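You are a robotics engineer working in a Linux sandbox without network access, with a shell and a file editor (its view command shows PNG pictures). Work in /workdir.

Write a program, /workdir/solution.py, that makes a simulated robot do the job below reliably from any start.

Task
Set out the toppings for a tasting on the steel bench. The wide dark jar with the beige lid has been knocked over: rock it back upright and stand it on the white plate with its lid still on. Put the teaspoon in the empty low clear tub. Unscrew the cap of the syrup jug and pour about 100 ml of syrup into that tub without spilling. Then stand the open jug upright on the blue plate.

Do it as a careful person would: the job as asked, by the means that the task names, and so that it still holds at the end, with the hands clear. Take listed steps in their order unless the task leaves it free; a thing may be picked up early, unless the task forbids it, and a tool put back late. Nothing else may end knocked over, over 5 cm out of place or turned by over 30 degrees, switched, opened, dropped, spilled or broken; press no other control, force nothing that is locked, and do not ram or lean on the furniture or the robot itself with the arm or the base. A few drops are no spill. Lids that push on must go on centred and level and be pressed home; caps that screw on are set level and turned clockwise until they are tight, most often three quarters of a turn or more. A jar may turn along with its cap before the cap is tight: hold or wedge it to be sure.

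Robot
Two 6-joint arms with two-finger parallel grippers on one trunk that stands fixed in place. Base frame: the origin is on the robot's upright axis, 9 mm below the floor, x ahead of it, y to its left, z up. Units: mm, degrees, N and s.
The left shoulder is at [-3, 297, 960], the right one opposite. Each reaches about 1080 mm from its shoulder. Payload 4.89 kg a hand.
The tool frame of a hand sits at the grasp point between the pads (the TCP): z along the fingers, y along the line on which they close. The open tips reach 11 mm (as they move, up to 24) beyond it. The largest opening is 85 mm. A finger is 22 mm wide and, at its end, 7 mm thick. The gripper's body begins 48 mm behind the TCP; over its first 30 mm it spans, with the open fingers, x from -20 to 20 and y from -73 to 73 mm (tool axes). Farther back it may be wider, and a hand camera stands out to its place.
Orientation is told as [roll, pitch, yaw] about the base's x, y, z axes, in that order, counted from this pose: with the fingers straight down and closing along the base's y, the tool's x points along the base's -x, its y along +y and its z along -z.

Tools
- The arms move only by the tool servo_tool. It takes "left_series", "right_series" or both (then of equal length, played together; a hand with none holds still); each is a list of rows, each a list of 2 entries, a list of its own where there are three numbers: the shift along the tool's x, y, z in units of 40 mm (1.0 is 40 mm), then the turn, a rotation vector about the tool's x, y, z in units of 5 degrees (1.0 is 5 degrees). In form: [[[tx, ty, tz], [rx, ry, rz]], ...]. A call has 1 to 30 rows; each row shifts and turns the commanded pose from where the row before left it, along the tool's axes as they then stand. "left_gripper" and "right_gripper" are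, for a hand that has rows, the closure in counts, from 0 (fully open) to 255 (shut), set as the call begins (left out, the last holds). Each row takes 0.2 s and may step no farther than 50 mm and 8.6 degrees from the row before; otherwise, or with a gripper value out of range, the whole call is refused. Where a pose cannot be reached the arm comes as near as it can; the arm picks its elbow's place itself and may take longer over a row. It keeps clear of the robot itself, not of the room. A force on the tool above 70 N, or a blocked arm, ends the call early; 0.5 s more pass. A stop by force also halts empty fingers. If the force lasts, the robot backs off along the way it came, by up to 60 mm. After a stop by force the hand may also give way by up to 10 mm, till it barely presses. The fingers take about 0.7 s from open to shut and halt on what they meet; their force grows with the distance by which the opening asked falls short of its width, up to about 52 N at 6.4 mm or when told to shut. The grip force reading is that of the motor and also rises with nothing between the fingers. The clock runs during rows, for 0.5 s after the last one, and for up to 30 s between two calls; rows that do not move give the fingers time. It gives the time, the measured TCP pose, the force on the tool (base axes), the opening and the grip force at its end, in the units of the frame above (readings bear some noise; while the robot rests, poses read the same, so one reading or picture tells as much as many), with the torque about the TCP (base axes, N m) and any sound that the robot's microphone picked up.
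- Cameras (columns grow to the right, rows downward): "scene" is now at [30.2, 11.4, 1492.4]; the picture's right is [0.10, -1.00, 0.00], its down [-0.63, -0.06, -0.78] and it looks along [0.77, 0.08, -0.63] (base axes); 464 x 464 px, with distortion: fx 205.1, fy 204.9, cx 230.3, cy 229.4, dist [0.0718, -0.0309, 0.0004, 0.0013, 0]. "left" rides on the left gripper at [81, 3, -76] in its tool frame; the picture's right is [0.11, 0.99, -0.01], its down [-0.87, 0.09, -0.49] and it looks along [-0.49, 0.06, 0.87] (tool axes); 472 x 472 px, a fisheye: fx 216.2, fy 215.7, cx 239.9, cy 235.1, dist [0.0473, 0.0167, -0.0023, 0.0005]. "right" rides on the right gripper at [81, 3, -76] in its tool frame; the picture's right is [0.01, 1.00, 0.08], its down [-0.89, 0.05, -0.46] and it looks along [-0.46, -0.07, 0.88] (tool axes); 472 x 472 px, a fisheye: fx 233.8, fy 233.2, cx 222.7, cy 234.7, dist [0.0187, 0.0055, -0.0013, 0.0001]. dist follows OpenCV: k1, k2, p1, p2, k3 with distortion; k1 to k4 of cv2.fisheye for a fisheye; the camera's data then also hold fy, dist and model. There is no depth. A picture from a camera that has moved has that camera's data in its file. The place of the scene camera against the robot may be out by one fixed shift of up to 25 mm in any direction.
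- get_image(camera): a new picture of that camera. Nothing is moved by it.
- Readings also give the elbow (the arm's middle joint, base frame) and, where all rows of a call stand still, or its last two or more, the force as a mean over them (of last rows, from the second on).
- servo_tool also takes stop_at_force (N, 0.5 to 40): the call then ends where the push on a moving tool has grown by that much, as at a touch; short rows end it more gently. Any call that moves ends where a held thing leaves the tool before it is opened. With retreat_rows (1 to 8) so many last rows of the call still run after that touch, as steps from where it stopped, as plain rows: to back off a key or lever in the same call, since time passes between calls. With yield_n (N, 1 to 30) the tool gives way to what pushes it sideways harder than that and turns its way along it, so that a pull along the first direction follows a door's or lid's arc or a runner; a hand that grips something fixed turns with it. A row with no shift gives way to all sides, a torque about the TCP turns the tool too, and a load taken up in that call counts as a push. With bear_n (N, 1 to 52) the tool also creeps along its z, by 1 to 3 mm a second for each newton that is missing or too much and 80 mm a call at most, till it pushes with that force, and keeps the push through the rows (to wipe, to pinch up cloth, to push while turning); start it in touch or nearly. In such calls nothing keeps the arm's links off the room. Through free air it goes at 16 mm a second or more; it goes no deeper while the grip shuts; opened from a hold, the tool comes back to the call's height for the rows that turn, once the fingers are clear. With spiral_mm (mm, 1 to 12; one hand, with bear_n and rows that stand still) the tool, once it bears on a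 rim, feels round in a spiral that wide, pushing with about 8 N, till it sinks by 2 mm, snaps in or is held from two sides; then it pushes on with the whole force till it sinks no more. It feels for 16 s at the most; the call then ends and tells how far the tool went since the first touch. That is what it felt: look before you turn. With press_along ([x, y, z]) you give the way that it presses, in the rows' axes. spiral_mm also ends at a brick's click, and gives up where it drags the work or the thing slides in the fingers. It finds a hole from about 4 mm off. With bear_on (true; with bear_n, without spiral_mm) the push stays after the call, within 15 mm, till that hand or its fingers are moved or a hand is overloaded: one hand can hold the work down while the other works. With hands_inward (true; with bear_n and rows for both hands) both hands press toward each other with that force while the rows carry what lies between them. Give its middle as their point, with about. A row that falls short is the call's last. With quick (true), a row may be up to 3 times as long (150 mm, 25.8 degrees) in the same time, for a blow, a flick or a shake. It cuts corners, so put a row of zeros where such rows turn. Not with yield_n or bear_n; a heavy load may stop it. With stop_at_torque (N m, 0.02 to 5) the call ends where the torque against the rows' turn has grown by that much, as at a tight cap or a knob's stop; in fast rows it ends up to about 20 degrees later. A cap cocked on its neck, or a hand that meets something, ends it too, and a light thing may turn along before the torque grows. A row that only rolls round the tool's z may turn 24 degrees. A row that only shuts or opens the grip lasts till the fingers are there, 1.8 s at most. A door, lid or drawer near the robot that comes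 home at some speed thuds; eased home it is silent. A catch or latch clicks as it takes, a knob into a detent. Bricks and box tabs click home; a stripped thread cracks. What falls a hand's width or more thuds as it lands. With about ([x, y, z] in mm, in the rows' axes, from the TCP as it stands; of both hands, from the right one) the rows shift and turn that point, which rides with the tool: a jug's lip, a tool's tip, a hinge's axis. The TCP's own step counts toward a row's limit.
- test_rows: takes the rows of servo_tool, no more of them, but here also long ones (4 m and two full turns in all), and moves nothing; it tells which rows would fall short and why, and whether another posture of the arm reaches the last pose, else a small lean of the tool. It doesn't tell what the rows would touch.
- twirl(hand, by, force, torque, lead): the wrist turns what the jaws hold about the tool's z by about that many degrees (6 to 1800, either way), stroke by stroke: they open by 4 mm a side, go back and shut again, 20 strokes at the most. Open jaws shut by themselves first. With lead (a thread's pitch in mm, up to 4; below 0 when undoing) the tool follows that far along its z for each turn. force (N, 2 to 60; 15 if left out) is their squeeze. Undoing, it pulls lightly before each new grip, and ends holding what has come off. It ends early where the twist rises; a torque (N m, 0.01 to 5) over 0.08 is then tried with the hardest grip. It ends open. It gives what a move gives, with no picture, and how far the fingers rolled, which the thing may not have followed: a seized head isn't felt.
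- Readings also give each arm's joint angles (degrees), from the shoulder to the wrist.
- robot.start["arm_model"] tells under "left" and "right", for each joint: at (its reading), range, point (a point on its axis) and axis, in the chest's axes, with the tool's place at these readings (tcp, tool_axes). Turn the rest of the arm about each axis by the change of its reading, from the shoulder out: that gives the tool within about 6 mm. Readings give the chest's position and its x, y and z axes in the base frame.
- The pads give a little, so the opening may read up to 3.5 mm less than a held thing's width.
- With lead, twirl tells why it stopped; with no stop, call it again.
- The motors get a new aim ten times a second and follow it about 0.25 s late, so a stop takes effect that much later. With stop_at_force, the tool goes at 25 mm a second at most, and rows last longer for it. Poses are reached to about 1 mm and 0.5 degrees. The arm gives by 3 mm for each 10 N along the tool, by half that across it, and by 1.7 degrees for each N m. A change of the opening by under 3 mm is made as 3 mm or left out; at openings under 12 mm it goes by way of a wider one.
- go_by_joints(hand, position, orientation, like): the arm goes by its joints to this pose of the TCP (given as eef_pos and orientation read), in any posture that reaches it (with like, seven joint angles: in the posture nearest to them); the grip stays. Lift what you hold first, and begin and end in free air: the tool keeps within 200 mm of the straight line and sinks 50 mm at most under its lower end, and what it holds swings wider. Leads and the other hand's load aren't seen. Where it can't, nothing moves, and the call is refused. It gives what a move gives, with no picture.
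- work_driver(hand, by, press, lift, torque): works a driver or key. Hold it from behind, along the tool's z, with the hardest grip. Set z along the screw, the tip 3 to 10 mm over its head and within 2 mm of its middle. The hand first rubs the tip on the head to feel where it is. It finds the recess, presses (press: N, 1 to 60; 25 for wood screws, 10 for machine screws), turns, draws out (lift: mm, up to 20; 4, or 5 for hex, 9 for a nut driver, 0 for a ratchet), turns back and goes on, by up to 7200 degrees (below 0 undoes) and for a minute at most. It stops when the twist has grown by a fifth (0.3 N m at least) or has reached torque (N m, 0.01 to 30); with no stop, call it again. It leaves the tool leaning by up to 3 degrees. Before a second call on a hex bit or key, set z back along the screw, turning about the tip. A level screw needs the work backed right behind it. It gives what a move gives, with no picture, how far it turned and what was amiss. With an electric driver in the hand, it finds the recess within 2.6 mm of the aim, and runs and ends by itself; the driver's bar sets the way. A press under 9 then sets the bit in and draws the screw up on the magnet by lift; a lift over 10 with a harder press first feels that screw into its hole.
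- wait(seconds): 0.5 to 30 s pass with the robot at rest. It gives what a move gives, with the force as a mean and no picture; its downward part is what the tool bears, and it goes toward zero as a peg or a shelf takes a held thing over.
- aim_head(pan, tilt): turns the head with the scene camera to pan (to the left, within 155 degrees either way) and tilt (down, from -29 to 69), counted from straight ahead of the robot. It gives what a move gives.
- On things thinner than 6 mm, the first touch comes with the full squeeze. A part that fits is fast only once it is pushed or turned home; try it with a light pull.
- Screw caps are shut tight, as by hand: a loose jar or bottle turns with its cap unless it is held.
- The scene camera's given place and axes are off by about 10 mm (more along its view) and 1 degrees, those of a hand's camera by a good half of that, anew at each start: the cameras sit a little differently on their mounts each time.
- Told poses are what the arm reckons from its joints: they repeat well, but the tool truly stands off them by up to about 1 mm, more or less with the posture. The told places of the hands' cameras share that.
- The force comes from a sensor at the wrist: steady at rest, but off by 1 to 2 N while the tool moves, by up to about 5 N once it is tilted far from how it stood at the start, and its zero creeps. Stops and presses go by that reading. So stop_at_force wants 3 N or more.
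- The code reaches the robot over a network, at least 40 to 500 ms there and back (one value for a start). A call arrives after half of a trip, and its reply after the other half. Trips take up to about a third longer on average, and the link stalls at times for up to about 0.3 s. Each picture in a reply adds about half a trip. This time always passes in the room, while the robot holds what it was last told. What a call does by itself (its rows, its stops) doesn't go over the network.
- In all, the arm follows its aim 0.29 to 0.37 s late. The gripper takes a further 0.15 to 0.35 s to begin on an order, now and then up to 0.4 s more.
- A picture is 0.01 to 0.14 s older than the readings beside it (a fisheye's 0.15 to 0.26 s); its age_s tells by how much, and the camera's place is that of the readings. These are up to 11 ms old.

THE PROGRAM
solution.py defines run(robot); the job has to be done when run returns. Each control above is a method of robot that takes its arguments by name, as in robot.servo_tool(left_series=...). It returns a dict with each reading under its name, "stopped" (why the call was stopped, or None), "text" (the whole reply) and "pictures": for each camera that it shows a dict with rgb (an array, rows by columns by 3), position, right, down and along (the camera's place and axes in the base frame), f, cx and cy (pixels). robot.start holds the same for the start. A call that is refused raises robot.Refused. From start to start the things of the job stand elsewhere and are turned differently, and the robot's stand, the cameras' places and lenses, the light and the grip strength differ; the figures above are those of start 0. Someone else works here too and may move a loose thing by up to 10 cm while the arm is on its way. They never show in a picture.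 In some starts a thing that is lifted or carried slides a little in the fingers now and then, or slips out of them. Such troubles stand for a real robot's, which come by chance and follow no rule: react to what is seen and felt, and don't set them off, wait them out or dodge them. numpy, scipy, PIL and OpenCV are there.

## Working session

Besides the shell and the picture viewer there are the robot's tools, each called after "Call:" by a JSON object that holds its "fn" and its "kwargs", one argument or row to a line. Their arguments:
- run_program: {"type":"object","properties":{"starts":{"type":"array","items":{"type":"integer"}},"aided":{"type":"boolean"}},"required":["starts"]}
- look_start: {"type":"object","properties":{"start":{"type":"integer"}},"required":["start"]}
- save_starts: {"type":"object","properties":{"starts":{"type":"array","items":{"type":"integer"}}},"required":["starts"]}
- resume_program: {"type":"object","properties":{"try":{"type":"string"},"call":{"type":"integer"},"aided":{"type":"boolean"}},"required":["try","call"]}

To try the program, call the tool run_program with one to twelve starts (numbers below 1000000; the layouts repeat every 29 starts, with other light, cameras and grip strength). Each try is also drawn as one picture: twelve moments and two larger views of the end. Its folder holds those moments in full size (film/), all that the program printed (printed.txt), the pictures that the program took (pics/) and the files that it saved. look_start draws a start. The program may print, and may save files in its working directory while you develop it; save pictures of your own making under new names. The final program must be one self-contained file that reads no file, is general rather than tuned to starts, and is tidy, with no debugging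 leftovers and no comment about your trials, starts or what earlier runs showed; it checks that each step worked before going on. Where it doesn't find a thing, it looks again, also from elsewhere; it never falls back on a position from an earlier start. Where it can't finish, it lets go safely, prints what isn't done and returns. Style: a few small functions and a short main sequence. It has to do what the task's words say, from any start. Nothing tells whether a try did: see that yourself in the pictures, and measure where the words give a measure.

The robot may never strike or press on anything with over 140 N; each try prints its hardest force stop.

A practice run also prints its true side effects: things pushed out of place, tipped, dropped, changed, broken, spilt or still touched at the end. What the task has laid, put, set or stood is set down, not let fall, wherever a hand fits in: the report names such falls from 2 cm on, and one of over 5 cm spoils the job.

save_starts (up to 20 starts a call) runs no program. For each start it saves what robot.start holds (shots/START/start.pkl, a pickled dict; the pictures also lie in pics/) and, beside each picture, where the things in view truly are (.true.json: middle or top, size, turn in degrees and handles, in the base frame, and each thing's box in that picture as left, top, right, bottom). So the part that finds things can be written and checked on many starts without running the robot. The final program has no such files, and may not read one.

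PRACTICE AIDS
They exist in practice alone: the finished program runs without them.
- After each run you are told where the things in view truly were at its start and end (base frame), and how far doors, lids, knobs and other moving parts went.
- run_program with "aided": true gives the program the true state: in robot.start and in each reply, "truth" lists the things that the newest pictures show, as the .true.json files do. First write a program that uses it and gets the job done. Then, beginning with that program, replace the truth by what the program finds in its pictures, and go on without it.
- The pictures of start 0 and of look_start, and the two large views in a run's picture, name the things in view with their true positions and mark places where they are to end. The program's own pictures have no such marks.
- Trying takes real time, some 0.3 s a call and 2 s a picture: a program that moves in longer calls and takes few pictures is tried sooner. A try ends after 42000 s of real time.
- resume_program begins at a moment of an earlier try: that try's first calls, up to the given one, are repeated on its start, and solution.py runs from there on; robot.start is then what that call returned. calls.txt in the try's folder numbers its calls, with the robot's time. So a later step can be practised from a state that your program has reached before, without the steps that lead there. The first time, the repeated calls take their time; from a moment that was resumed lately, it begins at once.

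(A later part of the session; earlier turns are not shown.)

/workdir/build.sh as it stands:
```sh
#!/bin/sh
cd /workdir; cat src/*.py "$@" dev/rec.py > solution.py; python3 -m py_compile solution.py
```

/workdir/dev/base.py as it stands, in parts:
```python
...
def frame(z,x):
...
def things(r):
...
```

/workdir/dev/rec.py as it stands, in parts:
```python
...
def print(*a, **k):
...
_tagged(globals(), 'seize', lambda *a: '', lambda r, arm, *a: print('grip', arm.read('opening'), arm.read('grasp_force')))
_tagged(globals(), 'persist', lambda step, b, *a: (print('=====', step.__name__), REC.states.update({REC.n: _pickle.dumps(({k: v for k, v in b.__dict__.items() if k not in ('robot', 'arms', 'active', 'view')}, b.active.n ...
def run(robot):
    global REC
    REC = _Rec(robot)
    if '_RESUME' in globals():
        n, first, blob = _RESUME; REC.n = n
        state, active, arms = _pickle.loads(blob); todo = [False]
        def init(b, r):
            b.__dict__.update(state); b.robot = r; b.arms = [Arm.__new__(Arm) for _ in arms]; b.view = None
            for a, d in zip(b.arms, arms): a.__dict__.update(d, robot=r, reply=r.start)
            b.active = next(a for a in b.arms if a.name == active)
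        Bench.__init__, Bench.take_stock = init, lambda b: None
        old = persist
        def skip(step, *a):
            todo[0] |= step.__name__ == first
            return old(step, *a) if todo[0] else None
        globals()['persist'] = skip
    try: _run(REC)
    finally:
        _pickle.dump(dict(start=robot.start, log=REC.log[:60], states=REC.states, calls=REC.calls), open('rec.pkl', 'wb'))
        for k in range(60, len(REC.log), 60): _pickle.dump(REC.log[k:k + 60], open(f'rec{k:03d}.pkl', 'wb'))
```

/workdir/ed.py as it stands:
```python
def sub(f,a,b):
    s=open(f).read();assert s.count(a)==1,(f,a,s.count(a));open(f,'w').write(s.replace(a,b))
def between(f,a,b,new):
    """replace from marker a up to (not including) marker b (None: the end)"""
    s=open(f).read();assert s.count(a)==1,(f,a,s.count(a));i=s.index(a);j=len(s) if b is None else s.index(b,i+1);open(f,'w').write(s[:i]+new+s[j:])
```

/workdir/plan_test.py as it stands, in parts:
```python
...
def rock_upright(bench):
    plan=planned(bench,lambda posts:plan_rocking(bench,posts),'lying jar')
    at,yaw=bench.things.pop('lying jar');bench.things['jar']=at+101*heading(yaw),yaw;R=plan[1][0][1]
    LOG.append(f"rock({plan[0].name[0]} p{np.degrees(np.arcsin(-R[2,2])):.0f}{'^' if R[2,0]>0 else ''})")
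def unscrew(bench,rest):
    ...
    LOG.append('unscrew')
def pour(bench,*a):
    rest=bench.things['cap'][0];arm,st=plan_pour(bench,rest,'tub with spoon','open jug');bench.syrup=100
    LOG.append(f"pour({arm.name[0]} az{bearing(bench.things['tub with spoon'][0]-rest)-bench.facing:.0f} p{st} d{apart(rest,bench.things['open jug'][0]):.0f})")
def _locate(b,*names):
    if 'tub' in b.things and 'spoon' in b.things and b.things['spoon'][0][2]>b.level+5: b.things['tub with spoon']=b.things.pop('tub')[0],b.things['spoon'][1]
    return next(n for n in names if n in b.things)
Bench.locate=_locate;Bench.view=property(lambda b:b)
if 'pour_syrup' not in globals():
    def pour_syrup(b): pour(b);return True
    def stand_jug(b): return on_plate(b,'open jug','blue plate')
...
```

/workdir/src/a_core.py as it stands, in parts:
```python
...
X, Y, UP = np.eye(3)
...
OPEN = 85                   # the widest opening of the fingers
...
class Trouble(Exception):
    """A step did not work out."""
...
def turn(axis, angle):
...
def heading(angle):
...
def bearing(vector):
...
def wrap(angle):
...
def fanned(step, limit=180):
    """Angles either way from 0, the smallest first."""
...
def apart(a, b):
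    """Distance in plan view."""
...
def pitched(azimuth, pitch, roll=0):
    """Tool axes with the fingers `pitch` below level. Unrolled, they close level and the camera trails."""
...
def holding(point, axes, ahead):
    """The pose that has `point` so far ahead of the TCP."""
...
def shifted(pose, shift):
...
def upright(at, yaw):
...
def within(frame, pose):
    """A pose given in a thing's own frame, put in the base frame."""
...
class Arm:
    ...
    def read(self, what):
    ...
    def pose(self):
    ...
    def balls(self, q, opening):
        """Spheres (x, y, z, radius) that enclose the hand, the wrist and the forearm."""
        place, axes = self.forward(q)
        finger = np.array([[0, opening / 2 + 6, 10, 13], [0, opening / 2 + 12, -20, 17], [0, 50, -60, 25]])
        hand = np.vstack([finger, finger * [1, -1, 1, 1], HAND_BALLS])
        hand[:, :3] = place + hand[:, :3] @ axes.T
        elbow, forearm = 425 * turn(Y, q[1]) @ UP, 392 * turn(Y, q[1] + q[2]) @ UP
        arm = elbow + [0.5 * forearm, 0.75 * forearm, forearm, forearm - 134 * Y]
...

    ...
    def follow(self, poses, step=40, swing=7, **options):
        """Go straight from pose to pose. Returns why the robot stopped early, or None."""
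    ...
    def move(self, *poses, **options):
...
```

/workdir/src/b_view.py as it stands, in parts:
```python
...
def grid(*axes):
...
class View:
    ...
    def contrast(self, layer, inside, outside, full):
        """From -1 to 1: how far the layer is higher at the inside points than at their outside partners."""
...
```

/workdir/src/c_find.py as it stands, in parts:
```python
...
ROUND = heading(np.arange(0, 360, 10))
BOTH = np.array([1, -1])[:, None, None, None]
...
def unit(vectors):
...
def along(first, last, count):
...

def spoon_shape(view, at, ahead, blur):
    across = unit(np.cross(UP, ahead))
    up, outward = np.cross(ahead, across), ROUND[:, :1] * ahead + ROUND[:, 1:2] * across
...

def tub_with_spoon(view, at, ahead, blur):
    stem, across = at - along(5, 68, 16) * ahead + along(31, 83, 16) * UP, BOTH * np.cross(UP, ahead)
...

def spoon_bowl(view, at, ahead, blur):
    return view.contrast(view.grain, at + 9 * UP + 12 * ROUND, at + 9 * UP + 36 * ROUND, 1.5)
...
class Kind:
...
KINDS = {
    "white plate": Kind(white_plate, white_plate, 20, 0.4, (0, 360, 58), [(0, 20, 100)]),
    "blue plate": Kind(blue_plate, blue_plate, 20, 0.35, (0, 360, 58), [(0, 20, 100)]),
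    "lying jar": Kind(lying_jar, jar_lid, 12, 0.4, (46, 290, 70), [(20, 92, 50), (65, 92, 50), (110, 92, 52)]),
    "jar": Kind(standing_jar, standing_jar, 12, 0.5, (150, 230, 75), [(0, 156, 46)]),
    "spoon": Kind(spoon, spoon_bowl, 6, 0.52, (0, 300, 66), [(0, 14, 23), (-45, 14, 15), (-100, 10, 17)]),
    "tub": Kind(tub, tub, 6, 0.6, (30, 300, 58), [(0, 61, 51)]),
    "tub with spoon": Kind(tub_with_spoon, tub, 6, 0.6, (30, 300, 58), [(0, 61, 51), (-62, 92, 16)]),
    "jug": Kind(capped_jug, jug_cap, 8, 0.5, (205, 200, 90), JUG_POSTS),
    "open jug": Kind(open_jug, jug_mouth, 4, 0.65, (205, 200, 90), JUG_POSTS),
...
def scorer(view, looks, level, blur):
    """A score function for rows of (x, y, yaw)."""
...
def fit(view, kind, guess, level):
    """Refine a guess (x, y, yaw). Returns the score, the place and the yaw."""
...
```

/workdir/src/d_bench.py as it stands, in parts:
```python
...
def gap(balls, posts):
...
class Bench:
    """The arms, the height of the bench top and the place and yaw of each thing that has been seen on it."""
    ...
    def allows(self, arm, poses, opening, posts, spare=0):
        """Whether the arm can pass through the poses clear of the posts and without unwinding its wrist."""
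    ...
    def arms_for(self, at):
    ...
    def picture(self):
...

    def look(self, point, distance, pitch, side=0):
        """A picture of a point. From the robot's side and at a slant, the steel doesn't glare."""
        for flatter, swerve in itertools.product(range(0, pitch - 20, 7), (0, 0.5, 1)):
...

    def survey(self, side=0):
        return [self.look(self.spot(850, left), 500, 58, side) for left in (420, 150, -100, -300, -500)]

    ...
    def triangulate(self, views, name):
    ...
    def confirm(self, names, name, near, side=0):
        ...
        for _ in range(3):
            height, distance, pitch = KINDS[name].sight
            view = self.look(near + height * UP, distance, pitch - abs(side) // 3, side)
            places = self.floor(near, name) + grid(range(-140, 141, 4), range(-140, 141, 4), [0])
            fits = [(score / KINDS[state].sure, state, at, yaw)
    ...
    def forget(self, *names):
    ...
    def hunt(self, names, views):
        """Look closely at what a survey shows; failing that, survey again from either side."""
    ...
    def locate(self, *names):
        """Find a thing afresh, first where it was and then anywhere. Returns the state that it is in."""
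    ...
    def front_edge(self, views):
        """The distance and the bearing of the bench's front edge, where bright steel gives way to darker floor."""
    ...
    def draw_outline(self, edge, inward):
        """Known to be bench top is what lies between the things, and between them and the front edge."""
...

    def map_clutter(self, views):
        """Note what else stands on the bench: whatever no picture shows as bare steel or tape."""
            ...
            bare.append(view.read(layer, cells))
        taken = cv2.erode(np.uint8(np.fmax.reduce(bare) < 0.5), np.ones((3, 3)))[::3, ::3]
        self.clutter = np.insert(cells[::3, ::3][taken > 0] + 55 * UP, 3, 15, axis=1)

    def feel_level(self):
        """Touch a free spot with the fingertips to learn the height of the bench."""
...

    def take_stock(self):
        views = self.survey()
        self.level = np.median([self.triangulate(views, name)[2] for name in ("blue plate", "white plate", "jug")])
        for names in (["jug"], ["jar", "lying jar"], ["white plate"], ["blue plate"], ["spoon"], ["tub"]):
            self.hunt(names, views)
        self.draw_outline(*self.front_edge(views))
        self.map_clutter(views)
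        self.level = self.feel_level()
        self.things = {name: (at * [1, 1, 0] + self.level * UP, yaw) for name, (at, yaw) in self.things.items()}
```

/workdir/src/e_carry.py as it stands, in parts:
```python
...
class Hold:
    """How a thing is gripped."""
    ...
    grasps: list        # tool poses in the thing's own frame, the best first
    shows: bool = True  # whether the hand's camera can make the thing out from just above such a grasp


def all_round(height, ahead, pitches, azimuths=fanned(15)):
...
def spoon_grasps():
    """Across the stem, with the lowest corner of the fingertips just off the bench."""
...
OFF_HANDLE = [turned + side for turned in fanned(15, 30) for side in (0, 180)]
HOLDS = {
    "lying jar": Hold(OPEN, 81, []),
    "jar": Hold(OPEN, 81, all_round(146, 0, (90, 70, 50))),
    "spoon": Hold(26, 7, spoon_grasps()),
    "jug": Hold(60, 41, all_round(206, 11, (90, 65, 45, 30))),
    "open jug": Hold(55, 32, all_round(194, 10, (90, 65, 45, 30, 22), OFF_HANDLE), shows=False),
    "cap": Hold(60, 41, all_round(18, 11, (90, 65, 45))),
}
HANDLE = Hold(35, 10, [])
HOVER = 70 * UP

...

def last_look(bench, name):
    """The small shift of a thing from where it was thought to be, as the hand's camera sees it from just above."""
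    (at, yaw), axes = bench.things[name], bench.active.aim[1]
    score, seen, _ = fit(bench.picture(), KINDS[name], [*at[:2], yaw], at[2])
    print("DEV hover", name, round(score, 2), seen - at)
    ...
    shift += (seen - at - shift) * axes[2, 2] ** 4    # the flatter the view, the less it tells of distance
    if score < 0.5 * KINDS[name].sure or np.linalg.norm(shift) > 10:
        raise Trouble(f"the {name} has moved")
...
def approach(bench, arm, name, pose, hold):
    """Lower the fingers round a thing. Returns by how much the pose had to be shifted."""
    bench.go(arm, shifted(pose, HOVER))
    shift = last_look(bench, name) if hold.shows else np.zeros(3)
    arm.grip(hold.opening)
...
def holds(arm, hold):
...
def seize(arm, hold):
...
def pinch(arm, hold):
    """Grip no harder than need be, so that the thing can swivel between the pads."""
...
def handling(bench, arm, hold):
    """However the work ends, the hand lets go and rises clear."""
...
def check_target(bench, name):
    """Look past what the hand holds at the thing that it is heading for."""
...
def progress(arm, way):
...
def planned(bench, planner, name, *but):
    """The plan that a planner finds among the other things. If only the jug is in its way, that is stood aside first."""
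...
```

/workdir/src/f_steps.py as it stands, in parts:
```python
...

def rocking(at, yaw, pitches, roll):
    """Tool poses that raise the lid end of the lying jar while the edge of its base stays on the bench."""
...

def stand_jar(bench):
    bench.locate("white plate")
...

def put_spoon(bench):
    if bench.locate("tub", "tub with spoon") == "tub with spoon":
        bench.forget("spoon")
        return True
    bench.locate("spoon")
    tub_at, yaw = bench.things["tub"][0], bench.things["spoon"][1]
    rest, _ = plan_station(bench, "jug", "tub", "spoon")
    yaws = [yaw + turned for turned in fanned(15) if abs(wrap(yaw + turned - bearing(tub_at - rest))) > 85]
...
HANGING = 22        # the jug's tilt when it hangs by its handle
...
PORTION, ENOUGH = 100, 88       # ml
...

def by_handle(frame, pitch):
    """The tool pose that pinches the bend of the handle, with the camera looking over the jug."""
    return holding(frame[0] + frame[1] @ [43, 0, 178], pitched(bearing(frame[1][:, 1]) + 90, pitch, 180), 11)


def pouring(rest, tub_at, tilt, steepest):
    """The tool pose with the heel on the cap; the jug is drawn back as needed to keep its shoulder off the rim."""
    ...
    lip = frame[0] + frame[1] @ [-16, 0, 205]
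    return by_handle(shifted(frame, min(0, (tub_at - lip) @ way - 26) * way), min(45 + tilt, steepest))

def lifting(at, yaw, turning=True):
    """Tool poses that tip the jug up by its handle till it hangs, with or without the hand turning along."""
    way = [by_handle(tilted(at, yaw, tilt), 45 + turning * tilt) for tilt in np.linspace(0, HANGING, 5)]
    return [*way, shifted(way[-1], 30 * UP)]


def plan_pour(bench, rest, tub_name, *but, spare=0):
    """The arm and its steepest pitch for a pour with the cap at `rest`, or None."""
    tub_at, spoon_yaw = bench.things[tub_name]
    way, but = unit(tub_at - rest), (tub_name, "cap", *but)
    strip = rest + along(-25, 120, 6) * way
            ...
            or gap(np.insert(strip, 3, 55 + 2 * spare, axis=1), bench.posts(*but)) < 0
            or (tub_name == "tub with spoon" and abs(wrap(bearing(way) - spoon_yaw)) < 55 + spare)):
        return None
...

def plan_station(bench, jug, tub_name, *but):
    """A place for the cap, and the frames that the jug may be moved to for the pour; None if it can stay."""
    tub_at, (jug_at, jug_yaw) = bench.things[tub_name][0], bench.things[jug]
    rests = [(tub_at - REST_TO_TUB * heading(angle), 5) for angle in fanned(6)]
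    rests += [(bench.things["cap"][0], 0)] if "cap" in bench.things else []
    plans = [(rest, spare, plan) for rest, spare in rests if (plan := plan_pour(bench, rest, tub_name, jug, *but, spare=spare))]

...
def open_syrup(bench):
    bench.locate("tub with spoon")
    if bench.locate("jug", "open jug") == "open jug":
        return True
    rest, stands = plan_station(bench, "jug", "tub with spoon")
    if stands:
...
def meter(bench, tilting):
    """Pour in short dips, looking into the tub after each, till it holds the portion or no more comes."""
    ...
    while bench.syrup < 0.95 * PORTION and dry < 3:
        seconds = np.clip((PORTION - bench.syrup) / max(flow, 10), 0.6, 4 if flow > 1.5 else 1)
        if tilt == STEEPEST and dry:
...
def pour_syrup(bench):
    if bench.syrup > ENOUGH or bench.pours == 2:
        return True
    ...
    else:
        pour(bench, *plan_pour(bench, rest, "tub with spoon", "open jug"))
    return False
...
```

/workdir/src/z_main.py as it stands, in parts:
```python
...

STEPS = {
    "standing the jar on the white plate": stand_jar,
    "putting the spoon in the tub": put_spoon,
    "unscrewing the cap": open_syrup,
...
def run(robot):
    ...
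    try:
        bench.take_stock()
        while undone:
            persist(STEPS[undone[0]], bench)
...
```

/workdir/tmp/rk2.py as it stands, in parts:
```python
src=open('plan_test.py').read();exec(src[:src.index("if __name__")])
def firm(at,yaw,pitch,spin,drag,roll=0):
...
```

```bash
cd /workdir && cp -r src tmp/src_037 && python3 - <<'E'
from ed import *
# finger model
sub('src/a_core.py','''        finger = np.array([[0, opening / 2 + 6, 10, 13], [0, opening / 2 + 12, -20, 17], [0, 50, -60, 25]])
''','''        tip = [0, opening / 2 + 6, 10 - (opening / 28) ** 2, 13]
        finger = np.array([tip, [0, opening / 2 + 12, -20, 17], [0, 50, -60, 25]])
''')
# detectors
between('src/c_find.py','def tub_with_spoon','def spoon_bowl','''def leaning_spoon(view, at, ahead, blur):
    stem, across = at - along(5, 68, 16) * ahead + along(31, 83, 16) * UP, BOTH * np.cross(UP, ahead)
    bowl = at + 19 * ahead + 16 * UP
    return (view.contrast(view.grain, stem + 2.5 * across, stem + 11 * across, 1).mean(0)
            + 0.3 * view.contrast(view.grain, bowl + 8 * ROUND, bowl + 26 * ROUND, 1))


''')
sub('src/c_find.py','def spoon_shape','''def lying_lid(view, at, ahead, blur):
    centre, outward = at + 46 * UP, ROUND[:, :1] * UP + ROUND[:, 1:2] * np.cross(UP, ahead)
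    near = (outward * (view.eye - centre)).sum(-1, keepdims=True) > 40.5
    return view.edge(view.beige, centre + np.where(near, 10.5, -10.5) * ahead + 40.5 * outward, blur * outward, 0.6)


def spoon_shape''')
sub('src/c_find.py','''    "tub with spoon": Kind(tub_with_spoon, tub, 6, 0.6, (30, 300, 58), [(0, 61, 51), (-62, 92, 16)]),
''','''    "leaning spoon": Kind(leaning_spoon, tub, 6, 0.35, (30, 280, 85), [(-62, 92, 16)]),
''')
sub('src/c_find.py','''    "jar": Kind(''','''    "lying lid": Kind(lying_lid, jar_lid, 8, 0.5, (46, 290, 70), []),
    "jar": Kind(''')
# bench
sub('src/d_bench.py','''    def look(self, point, distance, pitch, side=0):
''','''    def clear_side(self, point, distance, pitch, side):
        """The nearest side from which no other tall thing hides a point."""
        posts = self.posts()
        tall = posts[(posts[:, 2] > self.level + 140) & (apart(posts, point) > 55)]

        def leeway(side):
            sight = point - along(distance / 4, distance, 8) * pitched(self.facing + side, pitch)[:, 2]
            return min(0, gap(np.c_[sight, np.linspace(35, 5, 8)], tall))

        return max((side + turned for turned in fanned(25, 75)), key=leeway)

    def look(self, point, distance, pitch, side=0):
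''')
sub('src/d_bench.py','''            height, distance, pitch = KINDS[name].sight
            view = self.look(near + height * UP, distance, pitch - abs(side) // 3, side)
''','''            view = self.inspect(name, near, side)
''')
sub('src/d_bench.py','''    def survey(self, side=0):
''','''    def inspect(self, name, at, side=0):
        height, distance, pitch = KINDS[name].sight
        sight = at + height * UP, distance, pitch - abs(side) // 3
        return self.look(*sight, self.clear_side(*sight, side))

    def survey(self, side=0):
''')
sub('src/d_bench.py','def map_clutter(self, views):','def map_clutter(self, views, edge, inward):')
sub('src/d_bench.py','''        taken = cv2.erode(np.uint8(np.fmax.reduce(bare) < 0.5), np.ones((3, 3)))[::3, ::3]
''','''        taken = (np.fmax.reduce(bare) < 0.5) & (cells @ heading(inward) > edge + 30)
        taken = cv2.erode(np.uint8(taken), np.ones((3, 3)))[::3, ::3]
''')
between('src/d_bench.py','    def take_stock',None,'''    def take_stock(self):
        views = self.survey(self.sides[0] // 2)
        self.level = np.median([self.triangulate(views, name)[2] for name in ("blue plate", "white plate", "jug")])
        for names in (["jug"], ["jar", "lying jar"], ["white plate"], ["blue plate"], ["spoon"], ["tub"]):
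            self.hunt(names, views)
        edge = self.front_edge(views)
        self.draw_outline(*edge)
        self.map_clutter(views, *edge)
        self.level = self.feel_level()
        self.things = {name: (at * [1, 1, 0] + self.level * UP, yaw) for name, (at, yaw) in self.things.items()}
        return True
''')
# carry
sub('src/e_carry.py','''    shows: bool = True  # whether the hand's camera can make the thing out from just above such a grasp
''','''    shows: str = None   # what the hand's camera can make out of it from just above such a grasp
''')
between('src/e_carry.py','HOLDS = {','HOVER = ','''HOLDS = {
    "lying jar": Hold(OPEN, 81, [], "lying lid"),
    "jar": Hold(OPEN, 81, all_round(146, 0, (90, 70, 50, 35)), "jar"),
    "spoon": Hold(26, 7, spoon_grasps(), "spoon"),
    "jug": Hold(60, 41, all_round(206, 11, (90, 65, 45, 30)), "jug"),
    "open jug": Hold(55, 32, all_round(194, 10, (90, 65, 45, 30, 22), OFF_HANDLE)),
    "cap": Hold(60, 41, all_round(18, 11, (90, 65, 45)), "cap"),
}
HANDLE = Hold(35, 10, [], "open jug")
''')
sub('src/e_carry.py','def last_look(bench, name):','def last_look(bench, name, kind):')
sub('src/e_carry.py','fit(bench.picture(), KINDS[name], [*at[:2], yaw], at[2])','fit(bench.picture(), kind, [*at[:2], yaw], at[2])')
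sub('src/e_carry.py','0.5 * KINDS[name].sure or','0.5 * kind.sure or')
sub('src/e_carry.py','last_look(bench, name) if','last_look(bench, name, KINDS[hold.shows]) if')
# steps
between('src/f_steps.py','def rocking','def stand_jar','''def rocking(at, yaw, pitch, spin, drag):
    """Tool poses that raise the lying jar by its lid, over the edge of its base.

    The hand turns with the jar. To keep that within reach, the jar may spin as it rises, and be drawn closer.
    """
    poses = []
    for angle in range(0, 91, 6):
        lid = turn(Y, angle) @ [-148, 0, 46]
        edge = [147 - min(drag, lid[0] + 148), 0, np.interp(angle, [0, 45, 90], [-1, -3, -1])]
        axes = turn(Y, angle) @ turn(X, spin * angle / 90) @ pitched(0, pitch)
        poses.append(within(upright(at, yaw), (edge + lid, axes)))
    return poses


def plan_rocking(bench, posts):
    """An arm, its way, and the place where the jar comes to stand; None if there is no way."""
    at, yaw = bench.things["lying jar"]
    grasps = [(arm, pitch) for pitch in (50, 60, 42, 72) for arm in bench.arms_for(at)
              if bench.allows(arm, [(at + 45 * UP, pitched(yaw, pitch))], OPEN, posts)]
    for spin, drag in sorted(grid(fanned(45, 135), range(0, 151, 50)), key=lambda way: abs(way).sum()):
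        stand = at + (193 - drag) * heading(yaw)
        for arm, pitch in grasps if gap(np.array([[*stand, 48]]), posts) > 0 else []:
            way = rocking(at, yaw, pitch, spin, drag)
            if bench.allows(arm, [shifted(way[0], HOVER), *way, shifted(way[-1], HOVER)], OPEN, posts, spare=1):
                return arm, way, stand
    return None


def rock_upright(bench):
    arm, way, stand = planned(bench, lambda posts: plan_rocking(bench, posts), "lying jar")
    hold = HOLDS["lying jar"]
    with handling(bench, arm, hold):
        shift = approach(bench, arm, "lying jar", way[0], hold)
        seize(arm, hold)
        arm.move(*[shifted(pose, shift) for pose in way], step=10, swing=5)
        bench.things["jar"] = stand, bench.things.pop("lying jar")[1]


''')
between('src/f_steps.py','def put_spoon','    bench.locate("spoon")','''def find_tub(bench):
    """Find the tub by its rim and, unless that is known, see from above whether and which way the spoon leans in it."""
    at, _ = bench.things[bench.locate("tub")]
    if "leaning spoon" in bench.things and apart(at, bench.things["leaning spoon"][0]) < 12:
        return
    guesses = at * [1, 1, 0] + grid([-3, 0, 3], [-3, 0, 3], range(0, 360, 4))
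    scores = scorer(bench.inspect("leaning spoon", at), leaning_spoon, at[2], 2)(guesses)
    print("DEV leaning", scores.max().round(2), guesses[scores.argmax()])
    if scores.max() > KINDS["leaning spoon"].sure or "leaning spoon" in bench.things:
        bench.forget("spoon")
        bench.things["leaning spoon"] = at, guesses[scores.argmax(), 2]


def put_spoon(bench):
    find_tub(bench)
    if "leaning spoon" in bench.things:
        return True
''')
s=open('src/f_steps.py').read()
s=s.replace('plan_station(bench, "jug", "tub", "spoon")','plan_station(bench, "jug", "spoon")')
s=s.replace('def plan_pour(bench, rest, tub_name, *but','def plan_pour(bench, rest, *but')
s=s.replace('''    tub_at, spoon_yaw = bench.things[tub_name]
    way, but = unit(tub_at - rest), (tub_name, "cap", *but)''','''    tub_at, spoon_in_tub = bench.things["tub"][0], bench.things.get("leaning spoon")
    way, but = unit(tub_at - rest), ("tub", "leaning spoon", "cap", *but)''')
s=s.replace('(tub_name == "tub with spoon" and abs(wrap(bearing(way) - spoon_yaw)) < 55 + spare)','(spoon_in_tub and abs(wrap(bearing(way) - spoon_in_tub[1])) < 55 + spare)')
s=s.replace('def plan_station(bench, jug, tub_name, *but)','def plan_station(bench, jug, *but)').replace('bench.things[tub_name][0]','bench.things["tub"][0]').replace('plan_pour(bench, rest, tub_name, jug','plan_pour(bench, rest, jug')
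s=s.replace('    bench.locate("tub with spoon")','    find_tub(bench)').replace(', "tub with spoon", "open jug")',', "open jug")').replace('jug", "tub with spoon")','jug")').replace('"tub with spoon"','"tub"')
open('src/f_steps.py','w').write(s)
# pour
sub('src/f_steps.py','''def by_handle(frame, pitch):
    """The tool pose that pinches the bend of the handle, with the camera looking over the jug."""
    return holding(frame[0] + frame[1] @ [43, 0, 178], pitched(bearing(frame[1][:, 1]) + 90, pitch, 180), 11)''','''def by_handle(frame, pitch, sag=0):
    """The tool pose that pinches the bend of the handle, with the camera looking over the jug."""
    return holding(frame[0] + frame[1] @ [43, 0, 178 + sag], pitched(bearing(frame[1][:, 1]) + 90, pitch, 180), 11)''')
sub('src/f_steps.py','def pouring(rest, tub_at, tilt, steepest):','def pouring(rest, tub_at, tilt, steepest, sag=0):')
sub('src/f_steps.py','min(45 + tilt, steepest))','min(45 + tilt, steepest), sag)')
sub('src/f_steps.py','np.clip((PORTION - bench.syrup) / max(flow, 10), 0.6, 4 if flow > 1.5 else 1)','np.clip((PORTION - bench.syrup) / max(flow, 15), 0.6, 3 if flow > 1.5 else 1)')
between('src/f_steps.py','def pour(bench','def pour_syrup','''def land_heel(arm, pose):
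    """Lower the hanging jug till the cap bears its heel. Returns how far it has sagged in the fingers."""
    touched = arm.follow([shifted(pose, -8 * UP)], step=1, stop_at_force=6)
    sag = arm.aim[0][2] - pose[0][2]
    print("DEV landed", bool(touched), sag.round(1), arm.read("force"))
    if not touched or not holds(arm, HANDLE) or abs(sag) > 7:
        raise Trouble("the jug has slid in the fingers")
    return 0


def pour(bench, arm, steepest):
    def tilting(tilt):
        return pouring(bench.things["cap"][0], bench.things["tub"][0], tilt, steepest, sag)

    (at, yaw), sag = bench.things["open jug"], 0
    with handling(bench, arm, HANDLE):
        at = at + approach(bench, arm, "open jug", lifting(at, yaw)[0], HANDLE)
        pinch(arm, HANDLE)
        back = [*lifting(at, yaw, turning=False), shifted(tilting(HANGING), 16 * UP)]
        try:
            arm.move(*lifting(at, yaw), back[-1], step=10, swing=3)
            sag = land_heel(arm, tilting(HANGING))
            tipping = [tilting(tilt) for tilt in range(HANGING, 65, 6)]
            back += tipping
            arm.move(*tipping, step=10, swing=3)
            check_target(bench, "tub")
            meter(bench, tilting)
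        finally:
            if holds(arm, HANDLE):
                arm.move(*back[progress(arm, back)::-1], step=10, swing=3)


''')
sub('src/f_steps.py','shifted(way[-1], 30 * UP)]','shifted(way[-1], 32 * UP)]')
sub('src/f_steps.py','bench.pours == 2','bench.pours == 3')
sub('src/z_main.py','''STEPS = {
''','''STEPS = {
    "finding the things": Bench.take_stock,
''')
sub('src/z_main.py','''        bench.take_stock()
''','')
# dev
s=open('plan_test.py').read()
s=s.replace("plan_pour(bench,rest,'tub with spoon','open jug')","plan_pour(bench,rest,'open jug')").replace("bench.things['tub with spoon'][0]","bench.things['tub'][0]")
i=s.index('def _locate');j=s.index('Bench.locate=')
s=s[:i]+'''def find_tub(b):
    if 'spoon' in b.things and b.things['spoon'][0][2]>b.level+5: b.things['leaning spoon']=b.things['tub'][0],b.things.pop('spoon')[1]+np.random.normal(0,8)
def _locate(b,*names): return next(n for n in names if n in b.things)
'''+s[j:]
s=s.replace("bench.things['jar']=at+101*heading(yaw),yaw","bench.things['jar']=plan[2],yaw").replace("""{'^' if R[2,0]>0 else ''})""",""" d{apart(at,plan[2]):.0f})""")
open('plan_test.py','w').write(s)
s=open('dev/rec.py').read()
s=s.replace("b.active.name, [","b.active and b.active.name, [").replace("Bench.__init__, Bench.take_stock = init, lambda b: None","Bench.__init__ = init")
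open('dev/rec.py','w').write(s)
E
grep -n "tub with" src/*.py; time python3 plan_test.py "[0]" | cut -c1-260
```

```text
0 0 2s rock(l p50 d193) jar>whi(l p70 h34 d202) spoon>tub(r p80 h75 d239) jug>(r p65 h14 d183) unscrew pour(r az-95 p100 d160) open jug>blu(l p30 h34 d281) 
0 1 1s rock(l p50 d193) jar>whi(l p50 h34 d360) spoon>tub(r p75 h75 d324) jug>(r p65 h14 d113) unscrew pour(r az-97 p100 d120) open jug>blu(l p22 h34 d240) 
0 2 3s jug>(r p90 h14 d187) rock(l p50 d193) jar>whi(l p50 h34 d257) spoon>tub(r p90 h75 d143) jug>(r p90 h14 d71) unscrew pour(r az-99 p100 d133) open jug>blu(r p45 h34 d269) 
0 3 3s jug>(l p90 h14 d60) rock(r p50 d193) jar>whi(l p70 h34 d399) spoon>tub(r p90 h75 d512) jug>(l p90 h14 d125) unscrew pour(l az-102 p100 d126) open jug>blu(r p65 h34 d272) 
0 4 2s rock(l p50 d193) jar>whi(l p70 h34 d244) spoon>tub(r p71 h75 d228) jug>(r p90 h14 d146) unscrew pour(r az-90 p100 d116) open jug>blu(l p45 h34 d179) 
0 5 1s rock(l p50 d193) jar>whi(l p50 h34 d166) spoon>tub(r p90 h75 d192) jug>(r p65 h14 d137) unscrew pour(r az-77 p100 d122) open jug>blu(r p65 h34 d372) 
0 6 3s jug>(l p65 h106 d177) rock(l p50 d193) jar>whi(l p50 h34 d343) spoon>tub(r p90 h75 d219) jug>(r p90 h14 d49) unscrew pour(r az-88 p100 d118) open jug>blu(r p30 h34 d328) 
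0 8 2s jug>(r p90 h14 d127) rock(l p50 d193) jar>whi(l p70 h34 d401) spoon>tub(r p75 h75 d156) jug>(r p90 h14 d71) unscrew pour(r az-47 p100 d135) open jug>blu(r p65 h34 d218) 
0 9 1s rock(l p50 d193) jar>whi(l p70 h34 d344) spoon>tub(r p90 h75 d208) jug>(r p90 h14 d148) unscrew pour(r az-103 p100 d143) open jug>blu(r p45 h34 d200) 
0 12 1s rock(l p50 d193) jar>whi(l p50 h34 d228) spoon>tub(r p90 h75 d202) jug>(r p90 h14 d26) unscrew pour(r az-78 p100 d124) open jug>blu(r p30 h34 d338) 
0 13 1s rock(r p50 d193) jar>whi(r p35 h34 d367) spoon>tub(r p90 h75 d402) jug>(r p90 h14 d103) unscrew pour(r az-114 p100 d126) open jug>blu(r p90 h34 d189) 
0 14 1s rock(l p50 d193) jar>whi(l p70 h34 d281) spoon>tub(r p75 h75 d277) jug>(r p90 h14 d75) unscrew pour(r az-96 p100 d119) open jug>blu(l p45 h34 d295) 
0 15 1s rock(l p60 d193) jar>whi(l p70 h34 d192) spoon>tub(r p90 h75 d144) jug>(r p90 h14 d127) unscrew pour(r az-94 p100 d131) open jug>blu(l p30 h34 d240) 
0 16 1s rock(r p60 d193) jar>whi(r p90 h34 d204) spoon>tub(r p90 h75 d332) jug>(r p90 h14 d192) unscrew pour(r az133 p100 d148) open jug>blu(r p90 h34 d244) 
0 17 4s jug>(r p65 h14 d75) rock(l p50 d193) jar>whi(l p70 h34 d456) spoon>tub(r p90 h75 d427) jug>(r p65 h14 d179) unscrew pour(l az-101 p100 d121) open jug>blu(r p30 h34 d456) 
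0 18 4s jug>(l p65 h14 d49) rock(l p50 d193) jar>whi(l p70 h34 d368) spoon>tub(r p90 h75 d136) jug>(r p65 h14 d247) unscrew pour(r az-77 p100 d127) open jug>blu(r p22 h34 d256) 
0 19 3s jug>(r p90 h14 d94) rock(r p50 d193) jar>whi(r p70 h34 d322) spoon>tub(r p90 h75 d171) jug>(r p90 h14 d158) unscrew pour(r az-84 p100 d139) open jug>blu(r p90 h34 d304) 
0 20 1s rock(l p50 d193) jar>whi(l p70 h34 d245) spoon>tub(r p75 h75 d178) jug>(l p90 h14 d63) unscrew pour(r az-71 p100 d120) open jug>blu(l p30 h34 d327) 
0 21 3s rock(l p50 d193) jar>whi(l p70 h34 d223) jug>(r p90 h14 d335) spoon>(r p50 h14 d190) spoon>tub(r p90 h75 d164) jug>(r p90 h14 d390) unscrew pour(r az-78 p100 d127) open jug>blu(r p65 h34 d267) 
0 22 3s rock(l p50 d193) jar>whi(l p70 h34 d263) jug>(r p65 h14 d62) spoon>tub(r p80 h164 d139) jug>(r p65 h14 d46) unscrew pour(r az-52 p100 d124) open jug>blu(l p45 h34 d303) 
0 23 1s rock(l p50 d193) jar>whi(l p50 h34 d426) spoon>tub(r p90 h75 d395) jug>(r p90 h14 d356) unscrew pour(r az85 p100 d129) open jug>blu(r p22 h34 d358) 
0 24 1s jug>(r p90 h106 d354) rock(r p50 d193) jar>whi(r p90 h34 d161) spoon>tub(r p90 h224 d260) unscrew pour(r az82 p100 d111) open jug>blu(r p90 h34 d224) 
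0 25 11s jug>(l p65 h14 d111) jar>whi(l p70 h34 d222) spoon>tub(r p90 h75 d228) jug>(l p90 h14 d36) unscrew pour(l az-95 p75 d145) open jug>blu(r p45 h34 d279) 
0 29 2s rock(l p50 d193) jar>whi(l p70 h34 d192) spoon>tub(r p80 h75 d239) jug>(r p65 h14 d162) unscrew pour(r az-94 p100 d139) open jug>blu(l p30 h34 d268) 
0 31 3s jug>(r p90 h14 d156) rock(l p50 d193) jar>whi(l p70 h34 d246) spoon>tub(r p90 h75 d143) jug>(r p90 h14 d0) unscrew pour(r az-100 p100 d120) open jug>blu(r p45 h34 d232) 
0 32 1s rock(l p50 d193) jar>whi(l p70 h34 d400) spoon>tub(r p90 h75 d512) jug>(l p90 h14 d107) unscrew cap>(r p90 h14 d71) pour(l az-103 p100 d125) open jug>blu(r p65 h34 d364) 
0 33 2s rock(l p50 d193) jar>whi(l p70 h34 d261) spoon>tub(r p71 h75 d228) jug>(r p90 h14 d144) unscrew pour(r az-85 p100 d122) open jug>blu(l p45 h34 d176) 
0 34 1s rock(l p50 d193) jar>whi(l p50 h34 d157) spoon>tub(r p90 h75 d192) jug>(r p65 h14 d132) unscrew pour(r az-74 p100 d119) open jug>blu(r p65 h34 d368) 
0 35 4s jug>(l p65 h14 d136) rock(l p50 d143) jar>whi(l p50 h34 d325) spoon>tub(r p90 h75 d219) jug>(r p90 h14 d0) unscrew pour(r az-89 p100 d145) open jug>blu(r p22 h34 d304) 
0 37 2s jug>(r p90 h106 d136) rock(l p50 d193) jar>whi(l p70 h34 d383) spoon>tub(r p75 h75 d153) jug>(r p90 h14 d76) unscrew pour(r az-42 p100 d126) open jug>blu(r p65 h34 d214) 
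0 39 1s rock(l p50 d193) jar>whi(l p90 h34 d443) spoon>tub(r p90 h75 d179) jug>(r p90 h14 d112) unscrew pour(r az-36 p88 d124) open jug>blu(l p65 h34 d233) 
0 40 5s jug>(l p90 h14 d127) rock(l p50 d193) jar>whi(l p50 h34 d348) spoon>tub(r p90 h75 d245) jug>(r p90 h14 d156) unscrew pour(r az-75 p100 d119) open jug>blu(r p45 h34 d243) 
0 of 32
real	1m15.250s
user	1m15.384s
sys	0m0.051s
```

```bash
cd /workdir && python3 - <<'E'
from ed import *
sub('src/f_steps.py','key=lambda way: abs(way).sum()','key=lambda way: abs(way) @ [2, 1]')
E
cat > tmp/two.py <<'E'

STEPS = dict(list(STEPS.items())[:3])
E
./build.sh tmp/two.py; (python3 plan_test.py "[1,2,3]" > tmp/plan.txt 2>&1 &)
```

```text
(no output)
```

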